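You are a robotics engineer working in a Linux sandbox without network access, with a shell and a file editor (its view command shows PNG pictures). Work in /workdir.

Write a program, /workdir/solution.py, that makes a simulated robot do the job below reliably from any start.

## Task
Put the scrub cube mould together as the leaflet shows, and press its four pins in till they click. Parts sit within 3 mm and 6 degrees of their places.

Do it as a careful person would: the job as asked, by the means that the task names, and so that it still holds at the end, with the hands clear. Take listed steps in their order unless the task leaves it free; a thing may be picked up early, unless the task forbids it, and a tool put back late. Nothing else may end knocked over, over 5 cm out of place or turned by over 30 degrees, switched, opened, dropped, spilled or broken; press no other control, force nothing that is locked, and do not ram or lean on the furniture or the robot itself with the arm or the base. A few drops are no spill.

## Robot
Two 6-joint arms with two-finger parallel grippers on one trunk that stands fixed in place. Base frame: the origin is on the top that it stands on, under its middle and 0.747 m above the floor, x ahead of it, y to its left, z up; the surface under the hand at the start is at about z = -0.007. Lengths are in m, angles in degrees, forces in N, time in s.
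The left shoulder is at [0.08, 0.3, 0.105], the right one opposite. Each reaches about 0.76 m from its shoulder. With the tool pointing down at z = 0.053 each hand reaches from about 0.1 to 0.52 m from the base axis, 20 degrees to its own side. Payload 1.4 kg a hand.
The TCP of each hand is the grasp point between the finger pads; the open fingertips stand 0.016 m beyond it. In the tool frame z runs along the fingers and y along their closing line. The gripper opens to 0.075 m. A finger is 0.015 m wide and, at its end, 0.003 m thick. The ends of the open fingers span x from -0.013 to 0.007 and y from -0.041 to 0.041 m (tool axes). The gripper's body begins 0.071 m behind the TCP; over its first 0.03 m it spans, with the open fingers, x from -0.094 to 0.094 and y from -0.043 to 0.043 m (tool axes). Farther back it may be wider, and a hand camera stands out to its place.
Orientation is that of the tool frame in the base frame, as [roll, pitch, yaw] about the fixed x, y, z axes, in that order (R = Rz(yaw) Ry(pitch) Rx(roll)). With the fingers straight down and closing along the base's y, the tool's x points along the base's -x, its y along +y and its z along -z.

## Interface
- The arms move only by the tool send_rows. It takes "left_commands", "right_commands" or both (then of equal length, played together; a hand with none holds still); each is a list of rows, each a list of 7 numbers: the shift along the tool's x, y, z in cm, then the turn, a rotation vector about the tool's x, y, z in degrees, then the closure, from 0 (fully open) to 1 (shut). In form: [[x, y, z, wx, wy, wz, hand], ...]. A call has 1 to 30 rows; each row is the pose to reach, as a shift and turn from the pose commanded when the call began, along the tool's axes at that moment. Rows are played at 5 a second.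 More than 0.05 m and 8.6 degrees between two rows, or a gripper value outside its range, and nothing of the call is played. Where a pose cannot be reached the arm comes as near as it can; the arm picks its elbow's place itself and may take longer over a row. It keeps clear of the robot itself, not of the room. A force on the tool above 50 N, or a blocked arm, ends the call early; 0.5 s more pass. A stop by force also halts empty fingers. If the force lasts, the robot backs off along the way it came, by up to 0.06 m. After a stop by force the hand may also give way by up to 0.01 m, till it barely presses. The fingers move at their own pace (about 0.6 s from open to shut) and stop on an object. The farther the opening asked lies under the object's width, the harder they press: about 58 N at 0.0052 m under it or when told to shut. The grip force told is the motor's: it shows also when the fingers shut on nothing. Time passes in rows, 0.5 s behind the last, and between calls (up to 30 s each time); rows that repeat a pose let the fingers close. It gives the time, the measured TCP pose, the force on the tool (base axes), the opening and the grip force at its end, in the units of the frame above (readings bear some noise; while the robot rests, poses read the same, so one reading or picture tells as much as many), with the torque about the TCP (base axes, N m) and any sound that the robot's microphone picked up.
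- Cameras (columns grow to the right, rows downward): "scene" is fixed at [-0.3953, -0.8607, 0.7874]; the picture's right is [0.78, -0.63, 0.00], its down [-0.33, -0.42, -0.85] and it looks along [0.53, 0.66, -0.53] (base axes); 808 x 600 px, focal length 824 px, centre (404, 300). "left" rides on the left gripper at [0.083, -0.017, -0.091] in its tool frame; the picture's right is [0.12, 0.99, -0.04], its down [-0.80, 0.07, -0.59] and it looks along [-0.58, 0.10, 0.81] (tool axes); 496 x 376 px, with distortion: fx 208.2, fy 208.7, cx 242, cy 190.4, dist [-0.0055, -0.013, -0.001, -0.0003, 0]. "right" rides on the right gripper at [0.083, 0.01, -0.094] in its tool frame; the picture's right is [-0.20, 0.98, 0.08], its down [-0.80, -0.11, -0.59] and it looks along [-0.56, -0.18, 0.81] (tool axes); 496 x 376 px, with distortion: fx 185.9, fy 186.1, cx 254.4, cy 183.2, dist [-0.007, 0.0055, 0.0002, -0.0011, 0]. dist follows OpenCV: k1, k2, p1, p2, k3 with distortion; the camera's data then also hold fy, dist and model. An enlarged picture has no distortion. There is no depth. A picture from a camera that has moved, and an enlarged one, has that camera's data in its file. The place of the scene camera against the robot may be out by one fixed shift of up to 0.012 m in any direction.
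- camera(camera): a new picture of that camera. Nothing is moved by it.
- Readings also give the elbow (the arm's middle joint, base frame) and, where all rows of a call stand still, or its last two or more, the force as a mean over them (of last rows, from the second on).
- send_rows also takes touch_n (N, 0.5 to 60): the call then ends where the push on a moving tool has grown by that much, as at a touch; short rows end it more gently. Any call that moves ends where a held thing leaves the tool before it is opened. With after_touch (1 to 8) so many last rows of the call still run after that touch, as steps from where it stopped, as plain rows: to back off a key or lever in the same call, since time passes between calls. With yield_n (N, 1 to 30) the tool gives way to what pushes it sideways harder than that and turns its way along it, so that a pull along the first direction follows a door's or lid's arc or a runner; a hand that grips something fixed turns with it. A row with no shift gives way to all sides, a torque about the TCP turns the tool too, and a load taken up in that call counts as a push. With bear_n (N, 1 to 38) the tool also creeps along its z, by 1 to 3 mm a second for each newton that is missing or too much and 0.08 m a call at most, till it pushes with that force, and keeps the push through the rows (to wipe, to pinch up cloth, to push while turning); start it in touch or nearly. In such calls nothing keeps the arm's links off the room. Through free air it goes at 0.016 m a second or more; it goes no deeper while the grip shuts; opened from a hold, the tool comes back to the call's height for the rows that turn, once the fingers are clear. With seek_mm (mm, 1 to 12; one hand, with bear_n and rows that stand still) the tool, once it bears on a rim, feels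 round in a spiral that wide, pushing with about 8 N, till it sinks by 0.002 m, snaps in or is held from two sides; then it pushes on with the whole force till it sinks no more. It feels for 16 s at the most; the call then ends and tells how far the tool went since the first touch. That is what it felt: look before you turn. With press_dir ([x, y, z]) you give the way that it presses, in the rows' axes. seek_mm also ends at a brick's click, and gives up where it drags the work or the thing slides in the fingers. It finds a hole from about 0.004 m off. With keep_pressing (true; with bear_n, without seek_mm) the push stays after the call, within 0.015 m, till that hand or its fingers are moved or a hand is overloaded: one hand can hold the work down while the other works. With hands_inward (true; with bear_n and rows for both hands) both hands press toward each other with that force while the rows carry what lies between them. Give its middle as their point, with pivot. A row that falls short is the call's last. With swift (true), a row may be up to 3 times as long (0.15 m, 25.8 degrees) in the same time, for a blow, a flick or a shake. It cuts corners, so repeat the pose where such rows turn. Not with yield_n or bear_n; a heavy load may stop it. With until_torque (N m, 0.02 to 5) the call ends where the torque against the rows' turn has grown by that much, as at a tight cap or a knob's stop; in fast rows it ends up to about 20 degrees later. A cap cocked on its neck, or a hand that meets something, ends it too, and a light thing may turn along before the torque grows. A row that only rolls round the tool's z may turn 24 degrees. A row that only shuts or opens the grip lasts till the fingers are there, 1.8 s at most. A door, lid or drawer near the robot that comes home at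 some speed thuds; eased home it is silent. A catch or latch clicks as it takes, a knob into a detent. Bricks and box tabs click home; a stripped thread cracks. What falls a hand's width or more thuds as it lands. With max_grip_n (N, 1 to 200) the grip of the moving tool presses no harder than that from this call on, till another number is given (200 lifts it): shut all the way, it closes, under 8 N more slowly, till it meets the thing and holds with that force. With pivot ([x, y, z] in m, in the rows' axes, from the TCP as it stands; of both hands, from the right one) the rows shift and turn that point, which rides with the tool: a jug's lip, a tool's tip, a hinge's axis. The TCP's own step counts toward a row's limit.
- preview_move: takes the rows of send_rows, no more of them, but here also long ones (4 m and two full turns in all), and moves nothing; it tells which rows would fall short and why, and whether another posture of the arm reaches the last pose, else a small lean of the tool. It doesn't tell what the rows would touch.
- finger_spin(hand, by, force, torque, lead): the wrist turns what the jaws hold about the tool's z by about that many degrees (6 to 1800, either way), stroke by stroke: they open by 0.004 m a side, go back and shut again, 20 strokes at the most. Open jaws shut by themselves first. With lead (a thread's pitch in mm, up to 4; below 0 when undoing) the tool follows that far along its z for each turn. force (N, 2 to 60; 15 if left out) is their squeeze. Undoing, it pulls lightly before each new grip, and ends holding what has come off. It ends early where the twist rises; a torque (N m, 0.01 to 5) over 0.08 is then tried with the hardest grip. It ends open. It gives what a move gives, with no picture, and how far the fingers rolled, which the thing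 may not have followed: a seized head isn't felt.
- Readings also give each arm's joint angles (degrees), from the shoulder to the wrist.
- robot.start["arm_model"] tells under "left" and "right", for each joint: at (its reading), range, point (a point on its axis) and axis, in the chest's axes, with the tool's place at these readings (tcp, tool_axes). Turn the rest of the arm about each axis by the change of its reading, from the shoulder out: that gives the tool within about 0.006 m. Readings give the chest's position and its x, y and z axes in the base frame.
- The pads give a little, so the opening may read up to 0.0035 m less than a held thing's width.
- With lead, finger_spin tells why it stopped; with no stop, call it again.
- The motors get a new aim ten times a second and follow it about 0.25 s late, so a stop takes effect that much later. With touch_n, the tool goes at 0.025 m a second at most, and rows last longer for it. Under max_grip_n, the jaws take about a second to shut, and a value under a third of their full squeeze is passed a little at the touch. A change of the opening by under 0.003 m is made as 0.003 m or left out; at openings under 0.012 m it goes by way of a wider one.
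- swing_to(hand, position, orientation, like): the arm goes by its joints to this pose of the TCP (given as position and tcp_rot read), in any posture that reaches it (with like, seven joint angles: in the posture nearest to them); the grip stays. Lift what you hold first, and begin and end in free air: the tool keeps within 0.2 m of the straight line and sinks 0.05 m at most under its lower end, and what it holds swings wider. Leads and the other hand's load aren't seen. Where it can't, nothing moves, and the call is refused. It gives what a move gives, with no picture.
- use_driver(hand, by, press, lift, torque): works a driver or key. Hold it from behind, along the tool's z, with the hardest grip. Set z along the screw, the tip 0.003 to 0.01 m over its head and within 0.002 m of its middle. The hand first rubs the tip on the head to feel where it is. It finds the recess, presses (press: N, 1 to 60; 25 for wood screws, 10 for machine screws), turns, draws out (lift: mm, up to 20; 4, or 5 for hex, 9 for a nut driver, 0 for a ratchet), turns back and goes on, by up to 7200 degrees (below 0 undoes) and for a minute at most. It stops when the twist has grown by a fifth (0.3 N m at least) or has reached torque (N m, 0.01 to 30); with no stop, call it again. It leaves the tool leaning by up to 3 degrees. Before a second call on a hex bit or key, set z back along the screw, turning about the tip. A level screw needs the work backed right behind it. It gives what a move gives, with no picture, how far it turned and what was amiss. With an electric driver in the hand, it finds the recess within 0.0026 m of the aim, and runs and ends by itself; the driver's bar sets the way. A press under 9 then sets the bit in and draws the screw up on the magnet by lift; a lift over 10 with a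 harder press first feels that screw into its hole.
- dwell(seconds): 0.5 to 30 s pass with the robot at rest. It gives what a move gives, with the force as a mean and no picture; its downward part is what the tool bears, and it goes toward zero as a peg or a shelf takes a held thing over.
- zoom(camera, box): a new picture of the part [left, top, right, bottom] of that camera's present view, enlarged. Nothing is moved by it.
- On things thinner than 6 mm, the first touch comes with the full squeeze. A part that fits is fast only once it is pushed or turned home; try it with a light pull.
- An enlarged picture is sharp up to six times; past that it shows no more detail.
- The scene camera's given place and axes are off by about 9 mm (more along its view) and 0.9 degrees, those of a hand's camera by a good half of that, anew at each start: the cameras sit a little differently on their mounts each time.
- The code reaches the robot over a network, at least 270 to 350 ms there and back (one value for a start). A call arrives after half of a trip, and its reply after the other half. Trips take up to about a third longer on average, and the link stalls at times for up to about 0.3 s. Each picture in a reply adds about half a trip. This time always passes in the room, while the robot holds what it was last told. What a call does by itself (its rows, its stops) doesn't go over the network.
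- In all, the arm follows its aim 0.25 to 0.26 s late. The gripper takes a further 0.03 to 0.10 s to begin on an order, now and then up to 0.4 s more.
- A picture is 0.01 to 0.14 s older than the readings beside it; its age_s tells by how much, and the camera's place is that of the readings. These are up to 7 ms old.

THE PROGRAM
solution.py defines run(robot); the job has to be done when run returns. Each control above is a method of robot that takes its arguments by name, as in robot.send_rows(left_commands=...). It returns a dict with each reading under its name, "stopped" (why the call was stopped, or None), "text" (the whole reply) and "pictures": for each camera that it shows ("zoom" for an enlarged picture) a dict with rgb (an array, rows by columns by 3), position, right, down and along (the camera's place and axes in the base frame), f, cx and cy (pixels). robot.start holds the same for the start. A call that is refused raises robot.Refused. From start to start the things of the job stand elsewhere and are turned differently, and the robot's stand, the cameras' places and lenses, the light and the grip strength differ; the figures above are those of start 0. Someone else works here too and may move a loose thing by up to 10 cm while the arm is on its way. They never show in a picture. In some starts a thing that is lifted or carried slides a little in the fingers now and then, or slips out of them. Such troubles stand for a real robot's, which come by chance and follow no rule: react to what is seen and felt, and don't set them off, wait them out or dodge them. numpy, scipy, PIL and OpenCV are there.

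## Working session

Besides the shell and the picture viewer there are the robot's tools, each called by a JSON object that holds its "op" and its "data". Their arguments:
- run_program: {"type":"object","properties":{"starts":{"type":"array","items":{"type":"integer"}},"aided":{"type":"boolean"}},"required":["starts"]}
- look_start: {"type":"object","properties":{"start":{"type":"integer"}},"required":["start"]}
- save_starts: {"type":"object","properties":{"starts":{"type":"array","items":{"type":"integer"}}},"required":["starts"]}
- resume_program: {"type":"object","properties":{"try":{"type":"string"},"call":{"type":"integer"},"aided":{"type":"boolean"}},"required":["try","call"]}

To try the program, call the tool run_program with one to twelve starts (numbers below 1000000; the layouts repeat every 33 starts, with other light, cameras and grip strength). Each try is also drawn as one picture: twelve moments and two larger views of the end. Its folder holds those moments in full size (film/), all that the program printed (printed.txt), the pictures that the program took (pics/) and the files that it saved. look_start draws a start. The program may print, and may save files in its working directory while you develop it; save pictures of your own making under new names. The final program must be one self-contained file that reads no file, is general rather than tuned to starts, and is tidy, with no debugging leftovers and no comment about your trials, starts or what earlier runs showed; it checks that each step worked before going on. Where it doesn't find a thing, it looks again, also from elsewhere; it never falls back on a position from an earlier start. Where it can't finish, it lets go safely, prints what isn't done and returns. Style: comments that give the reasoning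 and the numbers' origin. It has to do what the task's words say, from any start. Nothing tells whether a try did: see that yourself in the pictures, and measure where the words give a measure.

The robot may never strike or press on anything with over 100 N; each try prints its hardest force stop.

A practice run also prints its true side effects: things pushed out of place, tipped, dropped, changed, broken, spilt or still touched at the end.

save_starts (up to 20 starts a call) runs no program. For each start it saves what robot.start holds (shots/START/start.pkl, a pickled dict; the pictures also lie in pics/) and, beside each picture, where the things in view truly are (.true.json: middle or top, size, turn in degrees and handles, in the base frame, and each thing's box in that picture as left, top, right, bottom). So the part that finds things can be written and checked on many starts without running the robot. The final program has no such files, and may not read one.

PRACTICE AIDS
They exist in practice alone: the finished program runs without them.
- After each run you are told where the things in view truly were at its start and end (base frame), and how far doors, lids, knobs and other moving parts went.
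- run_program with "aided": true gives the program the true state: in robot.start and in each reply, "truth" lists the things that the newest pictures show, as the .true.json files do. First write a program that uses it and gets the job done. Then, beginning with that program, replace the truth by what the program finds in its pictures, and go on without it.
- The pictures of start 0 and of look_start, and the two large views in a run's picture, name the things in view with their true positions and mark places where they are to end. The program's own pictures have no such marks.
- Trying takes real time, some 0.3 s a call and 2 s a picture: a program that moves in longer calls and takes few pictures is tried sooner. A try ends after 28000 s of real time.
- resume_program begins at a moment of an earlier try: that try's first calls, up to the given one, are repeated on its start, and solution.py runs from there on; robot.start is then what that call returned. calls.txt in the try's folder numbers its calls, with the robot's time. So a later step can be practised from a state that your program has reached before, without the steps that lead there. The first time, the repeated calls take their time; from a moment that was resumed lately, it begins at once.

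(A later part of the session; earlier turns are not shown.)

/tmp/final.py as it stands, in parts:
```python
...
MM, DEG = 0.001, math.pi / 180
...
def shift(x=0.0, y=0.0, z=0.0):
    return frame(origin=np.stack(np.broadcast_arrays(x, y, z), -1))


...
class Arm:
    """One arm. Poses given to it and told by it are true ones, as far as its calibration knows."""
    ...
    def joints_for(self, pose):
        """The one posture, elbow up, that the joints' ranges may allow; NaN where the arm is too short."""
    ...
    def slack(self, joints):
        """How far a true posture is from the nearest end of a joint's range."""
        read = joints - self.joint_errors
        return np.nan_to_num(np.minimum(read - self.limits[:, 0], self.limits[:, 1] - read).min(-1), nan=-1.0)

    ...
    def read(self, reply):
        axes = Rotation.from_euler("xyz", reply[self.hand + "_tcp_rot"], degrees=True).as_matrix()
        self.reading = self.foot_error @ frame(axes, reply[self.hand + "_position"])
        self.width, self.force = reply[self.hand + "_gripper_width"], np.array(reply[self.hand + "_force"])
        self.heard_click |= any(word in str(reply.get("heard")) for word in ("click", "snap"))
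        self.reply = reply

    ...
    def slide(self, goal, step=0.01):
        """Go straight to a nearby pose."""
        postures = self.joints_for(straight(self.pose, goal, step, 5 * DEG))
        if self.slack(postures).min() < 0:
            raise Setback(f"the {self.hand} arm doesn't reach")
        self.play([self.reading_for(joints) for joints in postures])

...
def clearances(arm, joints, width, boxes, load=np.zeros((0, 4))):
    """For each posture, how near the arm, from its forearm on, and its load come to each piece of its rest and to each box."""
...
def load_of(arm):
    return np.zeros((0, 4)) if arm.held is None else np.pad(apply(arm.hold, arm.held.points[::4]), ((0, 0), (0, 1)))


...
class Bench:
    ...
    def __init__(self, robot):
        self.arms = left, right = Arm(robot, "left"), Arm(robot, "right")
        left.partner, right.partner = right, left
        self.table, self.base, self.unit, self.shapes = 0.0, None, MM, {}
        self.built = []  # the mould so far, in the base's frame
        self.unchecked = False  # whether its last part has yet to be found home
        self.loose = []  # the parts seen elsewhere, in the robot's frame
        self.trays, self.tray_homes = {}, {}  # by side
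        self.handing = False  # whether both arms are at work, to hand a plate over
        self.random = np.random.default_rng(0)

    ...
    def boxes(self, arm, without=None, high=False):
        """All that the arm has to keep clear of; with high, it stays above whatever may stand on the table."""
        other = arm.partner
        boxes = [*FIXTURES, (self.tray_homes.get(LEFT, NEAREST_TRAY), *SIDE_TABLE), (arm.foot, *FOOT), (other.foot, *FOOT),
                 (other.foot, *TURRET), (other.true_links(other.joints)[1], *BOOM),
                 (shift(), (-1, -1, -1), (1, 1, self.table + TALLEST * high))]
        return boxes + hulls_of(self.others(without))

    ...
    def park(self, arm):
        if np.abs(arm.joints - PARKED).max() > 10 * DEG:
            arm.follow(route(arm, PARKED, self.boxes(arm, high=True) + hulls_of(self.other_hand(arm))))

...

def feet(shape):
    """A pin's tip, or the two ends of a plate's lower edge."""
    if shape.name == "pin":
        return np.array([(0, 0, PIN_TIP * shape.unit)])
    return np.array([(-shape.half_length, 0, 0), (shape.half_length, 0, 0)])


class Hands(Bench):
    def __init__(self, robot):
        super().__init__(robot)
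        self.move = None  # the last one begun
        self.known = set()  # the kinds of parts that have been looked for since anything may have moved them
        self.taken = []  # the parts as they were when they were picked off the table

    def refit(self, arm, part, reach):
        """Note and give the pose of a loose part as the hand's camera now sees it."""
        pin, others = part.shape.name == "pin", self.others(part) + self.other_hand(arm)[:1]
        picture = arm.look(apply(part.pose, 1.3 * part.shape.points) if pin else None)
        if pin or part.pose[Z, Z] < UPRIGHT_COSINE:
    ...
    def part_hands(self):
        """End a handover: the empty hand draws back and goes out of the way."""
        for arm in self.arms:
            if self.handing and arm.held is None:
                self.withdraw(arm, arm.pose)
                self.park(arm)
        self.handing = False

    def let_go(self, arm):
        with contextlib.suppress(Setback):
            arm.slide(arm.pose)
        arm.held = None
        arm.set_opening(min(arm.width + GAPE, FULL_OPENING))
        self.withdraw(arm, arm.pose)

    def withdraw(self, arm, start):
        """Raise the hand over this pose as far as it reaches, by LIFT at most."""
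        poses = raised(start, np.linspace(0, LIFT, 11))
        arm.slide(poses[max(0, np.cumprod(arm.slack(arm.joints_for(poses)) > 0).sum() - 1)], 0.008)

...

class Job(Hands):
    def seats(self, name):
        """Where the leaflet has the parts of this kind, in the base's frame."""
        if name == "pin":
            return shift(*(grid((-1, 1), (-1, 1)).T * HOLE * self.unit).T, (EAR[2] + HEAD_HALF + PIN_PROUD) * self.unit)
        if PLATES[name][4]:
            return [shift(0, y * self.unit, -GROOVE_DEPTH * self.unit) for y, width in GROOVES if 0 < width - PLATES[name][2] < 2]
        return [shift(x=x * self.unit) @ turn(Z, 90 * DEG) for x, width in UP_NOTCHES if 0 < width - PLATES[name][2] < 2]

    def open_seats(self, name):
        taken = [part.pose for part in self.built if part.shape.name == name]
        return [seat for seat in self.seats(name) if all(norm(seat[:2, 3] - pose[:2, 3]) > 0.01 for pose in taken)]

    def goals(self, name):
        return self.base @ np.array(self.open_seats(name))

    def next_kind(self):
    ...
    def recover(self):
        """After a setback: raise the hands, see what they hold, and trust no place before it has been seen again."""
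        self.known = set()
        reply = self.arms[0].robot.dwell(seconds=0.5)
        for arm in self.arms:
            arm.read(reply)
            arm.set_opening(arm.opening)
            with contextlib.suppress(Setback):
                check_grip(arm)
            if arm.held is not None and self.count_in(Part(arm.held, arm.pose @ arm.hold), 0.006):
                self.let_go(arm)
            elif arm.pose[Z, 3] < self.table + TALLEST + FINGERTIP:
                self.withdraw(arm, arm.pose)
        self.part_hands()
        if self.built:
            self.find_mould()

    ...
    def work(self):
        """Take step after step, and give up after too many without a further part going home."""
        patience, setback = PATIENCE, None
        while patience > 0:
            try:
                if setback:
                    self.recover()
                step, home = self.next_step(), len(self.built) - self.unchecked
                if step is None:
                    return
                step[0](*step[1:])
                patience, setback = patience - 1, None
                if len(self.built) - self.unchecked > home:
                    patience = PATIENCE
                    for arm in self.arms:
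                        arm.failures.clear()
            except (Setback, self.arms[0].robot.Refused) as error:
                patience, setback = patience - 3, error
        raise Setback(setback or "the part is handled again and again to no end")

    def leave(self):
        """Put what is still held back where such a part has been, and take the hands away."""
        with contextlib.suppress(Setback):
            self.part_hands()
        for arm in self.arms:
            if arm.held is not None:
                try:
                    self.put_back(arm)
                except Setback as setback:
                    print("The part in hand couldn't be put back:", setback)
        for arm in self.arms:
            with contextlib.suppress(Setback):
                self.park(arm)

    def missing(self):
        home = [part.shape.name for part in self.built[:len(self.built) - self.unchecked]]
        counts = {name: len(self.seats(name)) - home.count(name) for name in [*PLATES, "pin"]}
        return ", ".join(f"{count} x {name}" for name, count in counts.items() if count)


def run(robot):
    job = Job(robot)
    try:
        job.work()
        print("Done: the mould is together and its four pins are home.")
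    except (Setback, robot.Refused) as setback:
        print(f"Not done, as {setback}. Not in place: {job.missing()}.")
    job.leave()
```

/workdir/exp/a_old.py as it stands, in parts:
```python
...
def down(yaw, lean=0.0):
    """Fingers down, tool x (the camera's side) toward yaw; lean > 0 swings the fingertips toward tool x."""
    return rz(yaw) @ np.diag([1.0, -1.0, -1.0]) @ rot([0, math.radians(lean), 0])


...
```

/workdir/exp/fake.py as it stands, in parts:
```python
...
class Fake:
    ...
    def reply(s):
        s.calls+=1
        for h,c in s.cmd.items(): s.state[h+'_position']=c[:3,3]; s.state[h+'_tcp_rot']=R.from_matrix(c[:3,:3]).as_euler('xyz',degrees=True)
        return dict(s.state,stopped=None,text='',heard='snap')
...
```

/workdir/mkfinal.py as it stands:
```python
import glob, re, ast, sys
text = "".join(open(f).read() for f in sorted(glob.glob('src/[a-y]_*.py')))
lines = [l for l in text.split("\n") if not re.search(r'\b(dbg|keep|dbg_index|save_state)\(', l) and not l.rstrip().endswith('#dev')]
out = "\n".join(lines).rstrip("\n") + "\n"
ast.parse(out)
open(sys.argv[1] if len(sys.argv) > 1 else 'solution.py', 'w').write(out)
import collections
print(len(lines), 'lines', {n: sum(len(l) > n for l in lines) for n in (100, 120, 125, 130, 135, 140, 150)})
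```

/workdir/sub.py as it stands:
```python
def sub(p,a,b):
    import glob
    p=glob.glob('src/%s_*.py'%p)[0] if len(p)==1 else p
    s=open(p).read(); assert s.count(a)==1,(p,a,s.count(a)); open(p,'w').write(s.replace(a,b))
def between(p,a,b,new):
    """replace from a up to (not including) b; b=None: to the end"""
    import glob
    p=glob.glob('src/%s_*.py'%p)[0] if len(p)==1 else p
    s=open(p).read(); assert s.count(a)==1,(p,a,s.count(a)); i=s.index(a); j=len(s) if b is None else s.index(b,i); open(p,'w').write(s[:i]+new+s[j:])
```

View /workdir/v/leaflets.png

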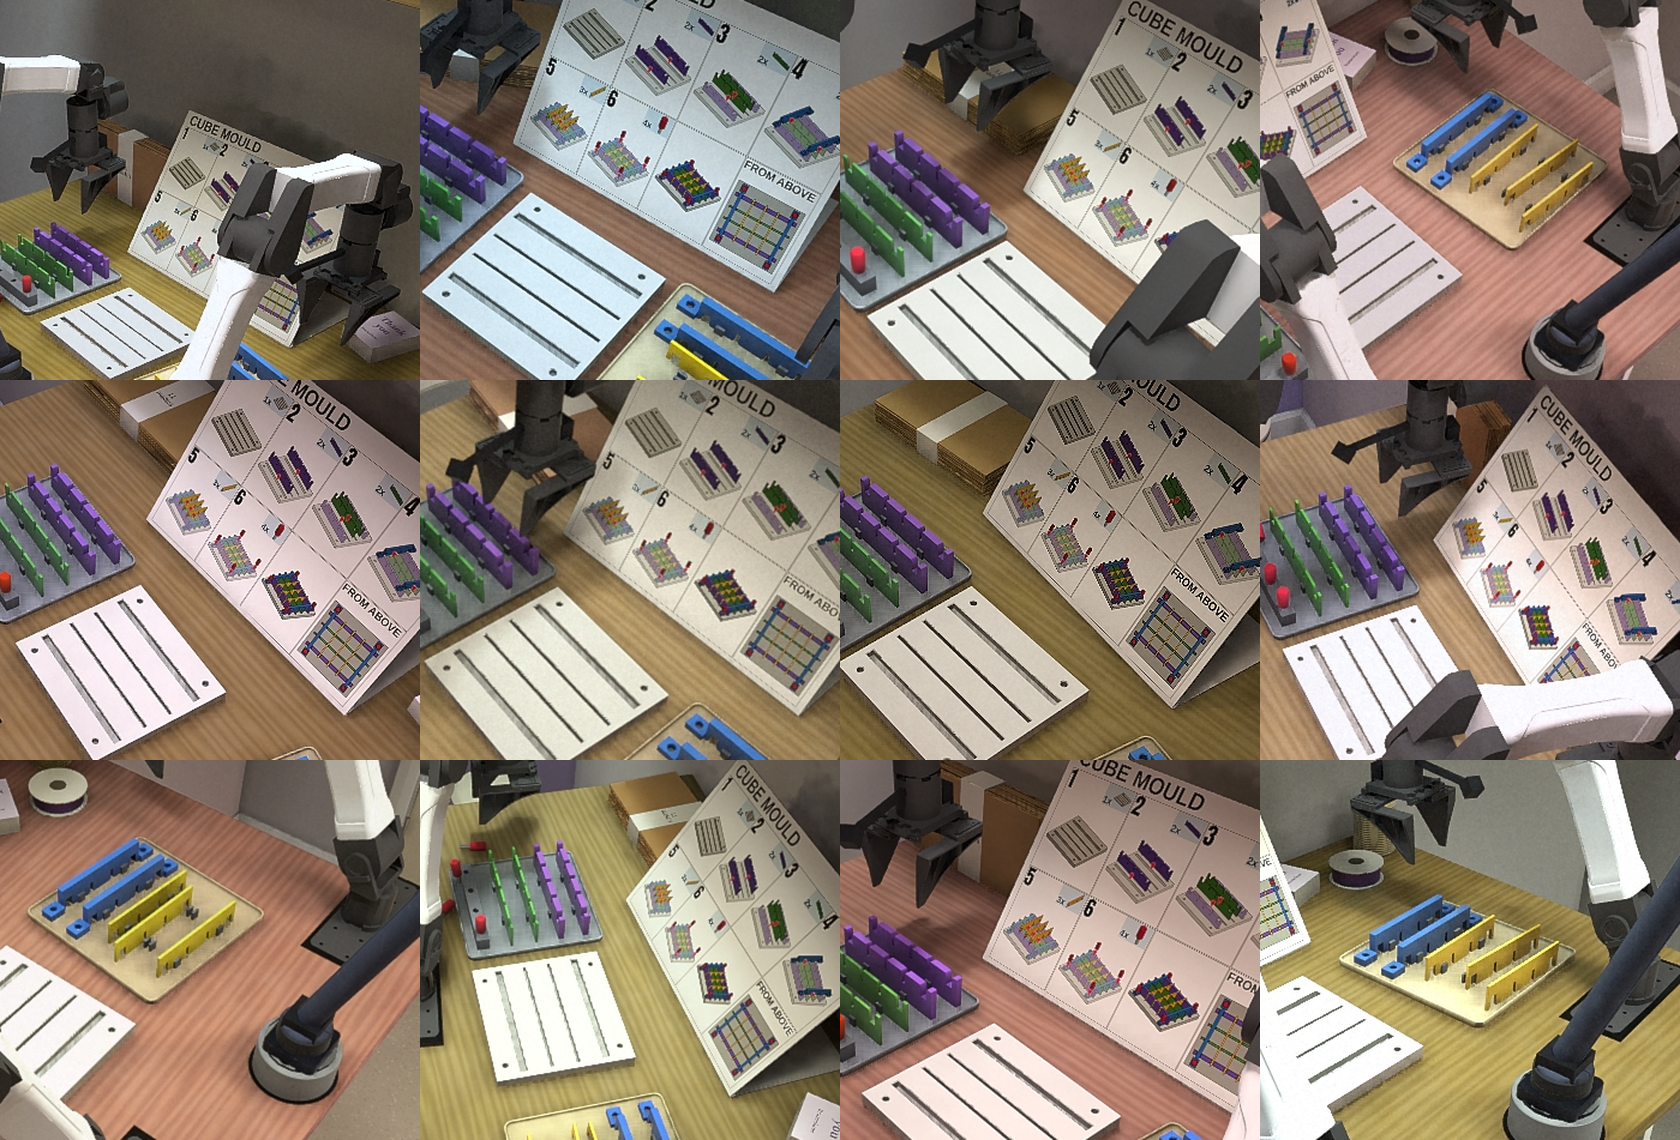

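```bash
cd /workdir && cat > /tmp/e2.py <<'EOF'
import sys; sys.path.insert(0,'/workdir')
from sub import *
sub('d','''        self.width, self.force = reply[self.hand + "_gripper_width"], np.array(reply[self.hand + "_force"])
''','''        self.width = reply[self.hand + "_gripper_width"]
        self.force = np.array(reply[self.hand + "_force"])  #dev
''')
sub('g','''        self.arms = left, right = Arm(robot, "left"), Arm(robot, "right")
''','''        self.robot = robot
        self.arms = left, right = Arm(robot, "left"), Arm(robot, "right")
''')
sub('j','self.arms[0].robot.dwell','self.robot.dwell')
sub('j','''class Job(Hands):
''','''class Job(Hands):
    """Choosing the next step, checking it, and going on after one that has failed."""

    def __init__(self, robot):
        super().__init__(robot)
        # A pose beyond an arm's length has NaN for its posture, and what is reckoned from that raises a ValueError.
        self.mishaps = Setback, robot.Refused, ValueError

''')
sub('j','except (Setback, self.arms[0].robot.Refused) as error:','except self.mishaps as error:')
sub('i','''class Hands(Bench):
''','''class Hands(Bench):
    """Picking parts up, setting them in, pressing them home and putting them down."""

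''')
between('j','    def leave(self):','    def missing(self):','''    def leave(self):
        """Put down what is still held, best where such a part has been, and take the hands away."""
        with contextlib.suppress(*self.mishaps):
            self.part_hands()
        for arm, put_down in itertools.product(self.arms, (self.put_back, self.lower_and_let_go)):
            if arm.held is not None:
                with contextlib.suppress(*self.mishaps):
                    put_down(arm)
        for arm in self.arms:
            with contextlib.suppress(*self.mishaps):
                self.park(arm)

''')
sub('j','except (Setback, robot.Refused) as setback:','except Setback as setback:')
sub('i','''    def withdraw(self, arm, start):''','''    def lower_and_let_go(self, arm):
        """Bring the held part straight down as far as it will go, so that it doesn't fall when it is let go."""
        poses = shift(z=-np.arange(0, 0.5, 2 * MM)) @ arm.pose
        poses = poses[:last_of_run(arm.slack(arm.joints_for(poses)) > 0) + 1]
        rooms = clearances(arm, arm.joints_for(poses), arm.width, self.boxes(arm), load_of(arm))
        arm.slide(poses[last_of_run(np.all(rooms >= np.minimum(rooms[0] - MM, 0), 1))], 0.005)
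        self.let_go(arm)

    def withdraw(self, arm, start):''')
sub('i','''arm.slide(poses[max(0, np.cumprod(arm.slack(arm.joints_for(poses)) > 0).sum() - 1)], 0.008)''','''arm.slide(poses[last_of_run(arm.slack(arm.joints_for(poses)) > 0)], 0.008)''')
sub('i','''def feet(shape):''','''def last_of_run(good):
    """The index of the last of the good values that follow each other from the first on; 0 if there is none."""
    return max(0, np.cumprod(good).sum() - 1)


def feet(shape):''')
EOF
python3 /tmp/e2.py; python3 mkfinal.py /tmp/final.py; grep -nE '^.{121,}$' src/[a-y]_*.py | grep -vE '\b(dbg|keep)\(' | sed 's#src/\(.\)_[a-z]*.py#\1#'
```

```text
2268 lines {100: 375, 120: 103, 125: 55, 130: 28, 135: 13, 140: 6, 150: 0}
b:30:PLATES = {"side wall": ("purple", 98.4, 10.0, 46.2, True, False), "long divider": ("green", 98.4, 4.0, 46.2, True, False),
b:31:          "end wall": ("blue", 75.3, 10.0, 36.2, False, True), "cross divider": ("yellow", 75.3, 4.0, 36.2, False, False)}
b:75:        self.points, self.along, self.n1, self.n2, self.into1, self.into2 = np.reshape(self.rows, (-1, 6, 3)).swapaxes(0, 1)
b:103:        outline += [(a - LEAD_IN[0], 0), (a, LEAD_IN[1]), (a, NOTCH_DEPTH), (b, NOTCH_DEPTH), (b, LEAD_IN[1]), (b + LEAD_IN[0], 0)]
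b:151:    shape.hulls = [*shape.boxes, [(-a, -b, 0), (a, b, floor)], [(-a, -b, 0), (a, 4 - b, rim)], [(-a, b - 4, 0), (a, b, rim)],
c:100:            index = index[~blocked(apply(inv(other_pose), picture.pose[:3, 3]), apply(inv(other_pose), points[index]), boxes)]
c:104:        along, into = (picture.project(points + MM * way[index] @ pose[:3, :3].T) - self.uv for way in (shape.along, into))
c:118:        image = self.picture.strength("any", 0.9) if glossy else self.picture.strength(self.colour, 0.6 if reach <= 6 else 1.2)
c:168:    return guess @ motion(x), np.sum(1 / (1 + (misses(x) / 1.4) ** 4)) / max(20, sum(len(outline.uv) for outline, _ in outlines))
c:213:        to_pixels = np.array([[picture.f, 0, picture.centre[0]], [0, picture.f, picture.centre[1]], [0, 0, 1]]) @ to_camera
d:21:STIFFNESS = np.array([80, 80, 80, 10, 10, 10])  # N m for each radian that a joint lags its command, measured by pressing
d:66:        fore = math.atan2(FOREARM[1], FOREARM[0]) - np.arctan2(up - UPPER_ARM * np.cos(upper), out - UPPER_ARM * np.sin(upper))
d:75:        """How far the wrist is from the shoulder's upright axis. Close to it, the readings are out by over a centimetre."""
d:127:        # Close to the robot itself this is refused; the reading at the stop has to do till the arm is in the open again.
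d:186:        """Lower the command slowly to this far under the goal's height, keeping the side steps that nudges have added."""
d:191:        """Command the soft joints so far beyond this pose that this point of the tool presses down with each force in turn."""
d:254:    return 7.0, np.interp(z, (-63, -52, -10, 16), (-88, -88, -27, -4)), np.interp(z, (-63, -53, -11, 16), (24, 24, 7.7, 3))
e:31:                    for x in np.linspace(back + r, front - r, 1 + math.ceil((front - back - 2 * r) / max(4.5, 2.5 * r)))]
e:35:    # The fingertips are steered to their place; the rest is the less sure the farther it lies, by the tool's tilt of 2 degrees.
e:60:        np.minimum.at(rooms[-1], near[:-1], norm(np.maximum(beyond, 0)) + np.minimum(np.max([*beyond.T], 0), 0) - radii[near])
e:70:    """For each posture, how near the arm, from its forearm on, and its load come to each piece of its rest and to each box."""
e:124:        poses = shift(*target) @ pointing_down(heading, lean, roll) @ frame(origin=-arm.mount[:3, 3] - np.outer(distance, sight))
f:87:    """Whether a plate at this pose shows its colour. Against the brightness, plates have 0.23 or more of it, wood 0.14 at most."""
f:98:        if norm(top[:3, 3] - picture.pose[:3, 3]) < SIGHT and not any(same_place(guess, part.pose) for _, part in found):
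f:99:            pose, share = fit_standing(picture, shape, guess, [part for part in others if not same_place(guess, part.pose)])
f:118:        # Edge points that are found speak for a place, those missed against it; where both ends are hidden, the guess decides.
f:155:    return [pose for pose, share in sorted(fits, key=lambda result: -result[1]) if share > 0.5 and is_new(picture, shape, pose, others)]
f:164:        point, miss, shifted = crossing(pictures, [picture.project(seen[:3, 3]) for picture, seen in zip(pictures, alone)])
f:173:    # Green and blue are under 0.4 of the red on a pin, be it crimson or orange, and over 0.65 on wood; this parts them at 0.5.
f:188:    point = np.linalg.solve(sum(across) + 1e-9 * np.eye(3), sum(a @ picture.pose[:3, 3] for a, picture in zip(across, pictures)))
f:208:    bearing, out, yaw, tilt = np.c_[[0, 0, 0, 0], grid([0], [0], range(0, 360, 60), [45]), grid([0], [0], range(0, 180, 30), [90]),
f:216:        if share > 0.2 and red > (0.8 if pins else 0.5) and all(norm(pose[:3, 3] - pin[:3, 3]) > 0.9 * shape.thickness for pin in pins):
f:225:    alone = [best_of(best_fit([picture], shape, [pose], PIN_DOUBTS, reach, others) for reach in (4, 1.5))[0] for picture in pictures]
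g:57:        boxes = [*FIXTURES, (self.tray_homes.get(LEFT, NEAREST_TRAY), *SIDE_TABLE), (arm.foot, *FOOT), (other.foot, *FOOT),
g:79:        postures, sights = viewpoints(arm, target, distances, self.boxes(arm, high=True) + hulls_of(self.other_hand(arm)))
g:81:        self.travel(arm, postures[np.argmax(merit(postures, sights) - 10 * folded - 0.01 * norm(postures - arm.joints))], high=True)
g:119:                # Sightings can't tell a shift that all readings share, but in the first posture they give the tool's place truly.
g:120:                change = shift(*gap(arm.pose_at(arm.joints_by(arm.foot_error @ arm.first_reading)), arm.first_reading)[:3])
g:144:        """Yield pictures of the table from one place after another, beginning on this side of the base and at these points."""
g:145:        spots = grid(np.arange(TABLE[0][X], TABLE[1][X], 0.015), np.arange(TABLE[0][Y], TABLE[1][Y], 0.015), [self.table]).T
g:148:        odds = np.exp(-distances / 0.15) * np.where(distances < 0.15, 3, 1) + sum(3 * np.exp(-norm(spots - hint) / 0.05) for hint in hints)
g:172:            seen = [sighting for name in wanted for sighting in find_plates(picture, self.shapes[name], floor, self.others())
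g:174:            found.extend((score, part) for score, part in seen if picture.shows(picture.project(beyond_ends(part, 0.005))).all())
g:182:                    self.view(arm, ends.mean(0), (0.24, 0.28), lambda postures, sights: arm.would_see(postures, ends).mean(1) - sights[:, Z])
g:197:                      lambda postures, sights: np.minimum(sights @ side, 0.4) - sights[:, Z] + arm.would_see(postures, points).mean(1))
g:205:        """Look for plates that lie anyhow, first between their tray and the mould, until this many loose ones are known."""
g:226:        pose, share = fit_near([picture], [Part(tray.shape, np.eye(4))], tray.pose, (15, 15, 1.5, 0.3, 0.3, 5), 15, others)
g:239:            guesses = [self.base, *(facing(pose, self.base) for pose in base_guesses(picture, self.built[0].shape, self.base[Z, 3]))]
g:254:        hidden = [blocked(apply(inv(pose), eyes), apply(inv(pose), ends), np.array([box])) for pose, *box in self.boxes(arm)]
g:263:            apart = sum(np.arccos(np.clip(sights @ unit(near - picture.pose[:3, 3]), math.cos(40 * DEG), 1)) for picture in pictures)
g:269:        for pose in find_pins(pictures, self.shapes["pin"], near, self.table, [part for part in self.others() if part.shape.name != "pin"]):
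h:63:    """The grips that only carry a lying pin: by its head or, where it lies against something, by its shaft or its ends."""
h:66:                 -np.abs(along) / 10 - np.abs(np.abs(lean) - 90) / 20 - 1.5 * back, shape.thickness, shape.thickness + GAPE)
h:72:    ends = Grips(shift(z=(top + tip) / 2) @ turn(X, np.array([-90, 90]) * DEG) @ PINCH @ back, np.full(2, -7.0), top - tip, top - tip + GAPE)
h:74:            *(grips._replace(merits=grips.merits - 3, offset=shift(y=side * 3 * MM)) for grips in (head, shaft) for side in (-1, 1)),
h:75:            *(shaft._replace(merits=shaft.merits - 3, opening=0.024, offset=turn(Z, side * 30 * DEG)) for side in (-1, 1))]
h:81:    along, beyond, heading, lean, roll = grid(places, (-0.35 * shape.thickness / MM, 0, 3), (0, 180), range(-30, 31, 15), (-15, 0, 15))
h:96:    """The steepest way up on which the pads slide over what lies between them; straight back if they lie about level."""
h:108:    return sum(12 * ((norm(a[..., :3, 3]) < 0.012) & (np.trace(a, 0, -2, -1) > 2 + 2 * math.cos(20 * DEG))) for a in apart)
h:118:    for height, width in ((2.5 * MM, opening), (2.5 * MM, max(opening - GAPE, 0)), (lift / 4, opening), (lift, opening)):
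h:119:        room[good] = np.minimum(room[good], clearances(arm, arm.joints_for(raised(poses[good], height)), width, boxes).min(1))
h:125:    return np.where(good, cramp + np.minimum(slack / DEG - 8, 0) / 3 + stretch - 5 * askew - shunned(arm, poses), -np.inf)
i:79:        over = heights[room_for_hand(arm, raised(tool, heights), 0, hulls_of([part])) < HOVER + 2 * MM].max(initial=0.012)
i:110:        # A plate that is snatched into line flings the light tray about; a pin that stands free must be caught before it topples.
i:181:        pose, share = fit([picture], members, arm.pose, (2, 0.3, 2, 0.2, 3 if shape.name == "pin" else 1, 0.3), reach, self.mould())
i:183:        for k, (x, z, angle) in enumerate(sorted(grid((0, -4, 4, -8, 8), (0, -4, 4, 8, 12), (0, -8, 8, -16, 16)).T, key=norm)):
i:223:            depth, tries, play = GROOVE_DEPTH * self.unit if PLATES[shape.name][4] else shape.height, PLATE_TRIES, 1 * MM
i:226:            """The tool's pose with the part in its seat. Both are seen from one place, so the camera's errors drop out."""
i:253:            if self.clicked() or proud < min(0.6 * depth, 0.012) and off < np.interp(proud, (0, 3 * MM), (7.5 * MM, 4.5 * MM)):
i:278:        choices = [easiest(arm, arm.held, [goal], inv(arm.hold)[None], arm.width + GAPE, self.boxes(arm)) for goal in goals]
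i:279:        return max(((ease[0] + merit, pose[0]) for (ease, pose), merit in zip(choices, merits)), key=lambda choice: choice[0])
i:284:        x, y, yaw, roll = grid(np.arange(0.13, 0.35, 0.05), np.arange(-0.45, 0.46, 0.075), range(0, 180, 45), (-90, 0, 90))
i:310:        """Push down on this point of the mould with the shut fingertips, with this force at most, till after a click."""
i:315:            # A push is commanded centimetres beyond the pose, and the robot refuses it if the hand would meet the arm there.
i:351:        slant = (lambda sights: sights[:, Z]) if shape.name == "pin" else lambda sights: np.abs(sights @ (self.base @ part.pose)[:3, Y])
j:21:            return [shift(0, y * self.unit, -GROOVE_DEPTH * self.unit) for y, width in GROOVES if 0 < width - PLATES[name][2] < 2]
j:22:        return [shift(x=x * self.unit) @ turn(Z, 90 * DEG) for x, width in UP_NOTCHES if 0 < width - PLATES[name][2] < 2]
j:50:                    best[i] = Move(merits.max(), arm, parts[p], spin @ grips.poses[usable[k]], grips, ends[k] @ inv(spin))
j:54:        """For each tray and heading, a free place for a pin to lie on or beside it, and the merit of setting it in from there."""
j:59:            x, y, yaw = grid((-178 * side, -81, 0, 81), np.add(TRAY_SLOTS[side][-4:-1], 22), np.arange(0, 360, 15) * DEG)
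j:61:            lies.append(tray.pose @ shift(*self.unit * np.array([x, y, TRAY[2] * on_tray + HEAD_RADIUS])) @ turn(Z, yaw))
j:82:        return [move._replace(merit=move.merit + merits[i] + DETOUR) for grips in kinds for i, move in self.moves([pin], lies, grips).items()]
j:90:            puts = [setting.merits + easiest(other, shape, [seat], setting.poses, setting.opening, self.boxes(other, part))[0] for seat in seats]
j:100:        ends = apply(part.pose, np.outer((PIN_TIP, HEAD_HALF), (0, 0, self.unit)) if pin else feet(shape) + (0, 0, shape.height / 2))
j:104:            return max(max(easiest(arm, shape, [pose], grips.poses, grips.opening, self.boxes(arm, part))[0] + grips.merits)
j:111:            # What is lower than a sixth of the part's thickness, it rides over. The table ends 0.31 m from the tray's middle.
j:113:            inward = min(norm(apply(steps[-1], nose) - pose[:3, 3]) for pose in (self.trays[LEFT].pose, self.base)) < 0.25
j:114:            if rooms.min() < min(rooms[0], 0) - MM or pin and not inward or gap(self.tray_homes[LEFT], self.trays[LEFT].pose)[:3] @ way > 0.02:
j:120:                merits = ease(arm, steps[::3, None] @ tools, 0, self.boxes(arm, part)).min(0) - np.abs(lean) / (20 * DEG)
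j:126:        """How best to pick up one of these like parts, to set it in or, failing that, to grip it anew; None if it can't be."""
j:133:            return max(np.sort(easiest(arm, shape, [seat], grips.poses, grips.opening, self.boxes(arm))[0])[-5] for arm in self.arms)
j:136:            # The seat that is hardest to serve gets the first choice of the parts. Most pins will have to come at a slant.
j:168:            self.take_one([part for part in parts if self.on_base(part) or name in PLATES and not self.stands(part)], parts)
j:171:        """The move, if any, that is due before the first plate's grip jolts the tray: to lay down a pin that stands on its
j:175:        outside = [pin for pin in self.loose_parts("pin") if (inv(self.trays[LEFT].pose) @ pin.pose)[Y, 3] < (RACK[0] - RACK[2]) * self.unit]
j:176:        moves = [move for pin in outside if pin.pose[Z, Z] > 0.9 for move in self.layings(pin, [setting_grips(pin.shape)])]
j:180:        """Whether this is a pin in its hole. If so it counts as set in, as it may sit so tight that it would lift the mould."""
j:200:        chosen = np.isfinite(puts) & (puts >= np.where(leans[:, None] == leans, puts[:, None], -np.inf).max(-1))  # the best of each lean
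j:201:        x, y, z, yaw, tilt = grid(np.arange(0.2, 0.41, 0.05), np.arange(-0.2, 0.21, 0.05), (0.1, 0.12), range(0, 360, 15), (-25, 0, 25))
j:205:        good = np.flatnonzero(np.minimum(giver.slack(postures), giver.slack(giver.joints_for(raised(tools, LIFT)))) > 4 * SLACK)
j:206:        good = good[clearances(giver, postures[good], FULL_OPENING, self.boxes(giver, high=True), load_of(giver)).min(1) > 0.01]
j:207:        takes = ease(taker, plates[good, None] @ (likenesses(shape)[:, None] @ grips.poses)[chosen], grips.opening, self.boxes(taker))
j:286:                    part = self.examine_plate(self.arm_for(part.pose[:3, 3]), part.shape, part.pose @ inv(centred(part.shape).pose))
```

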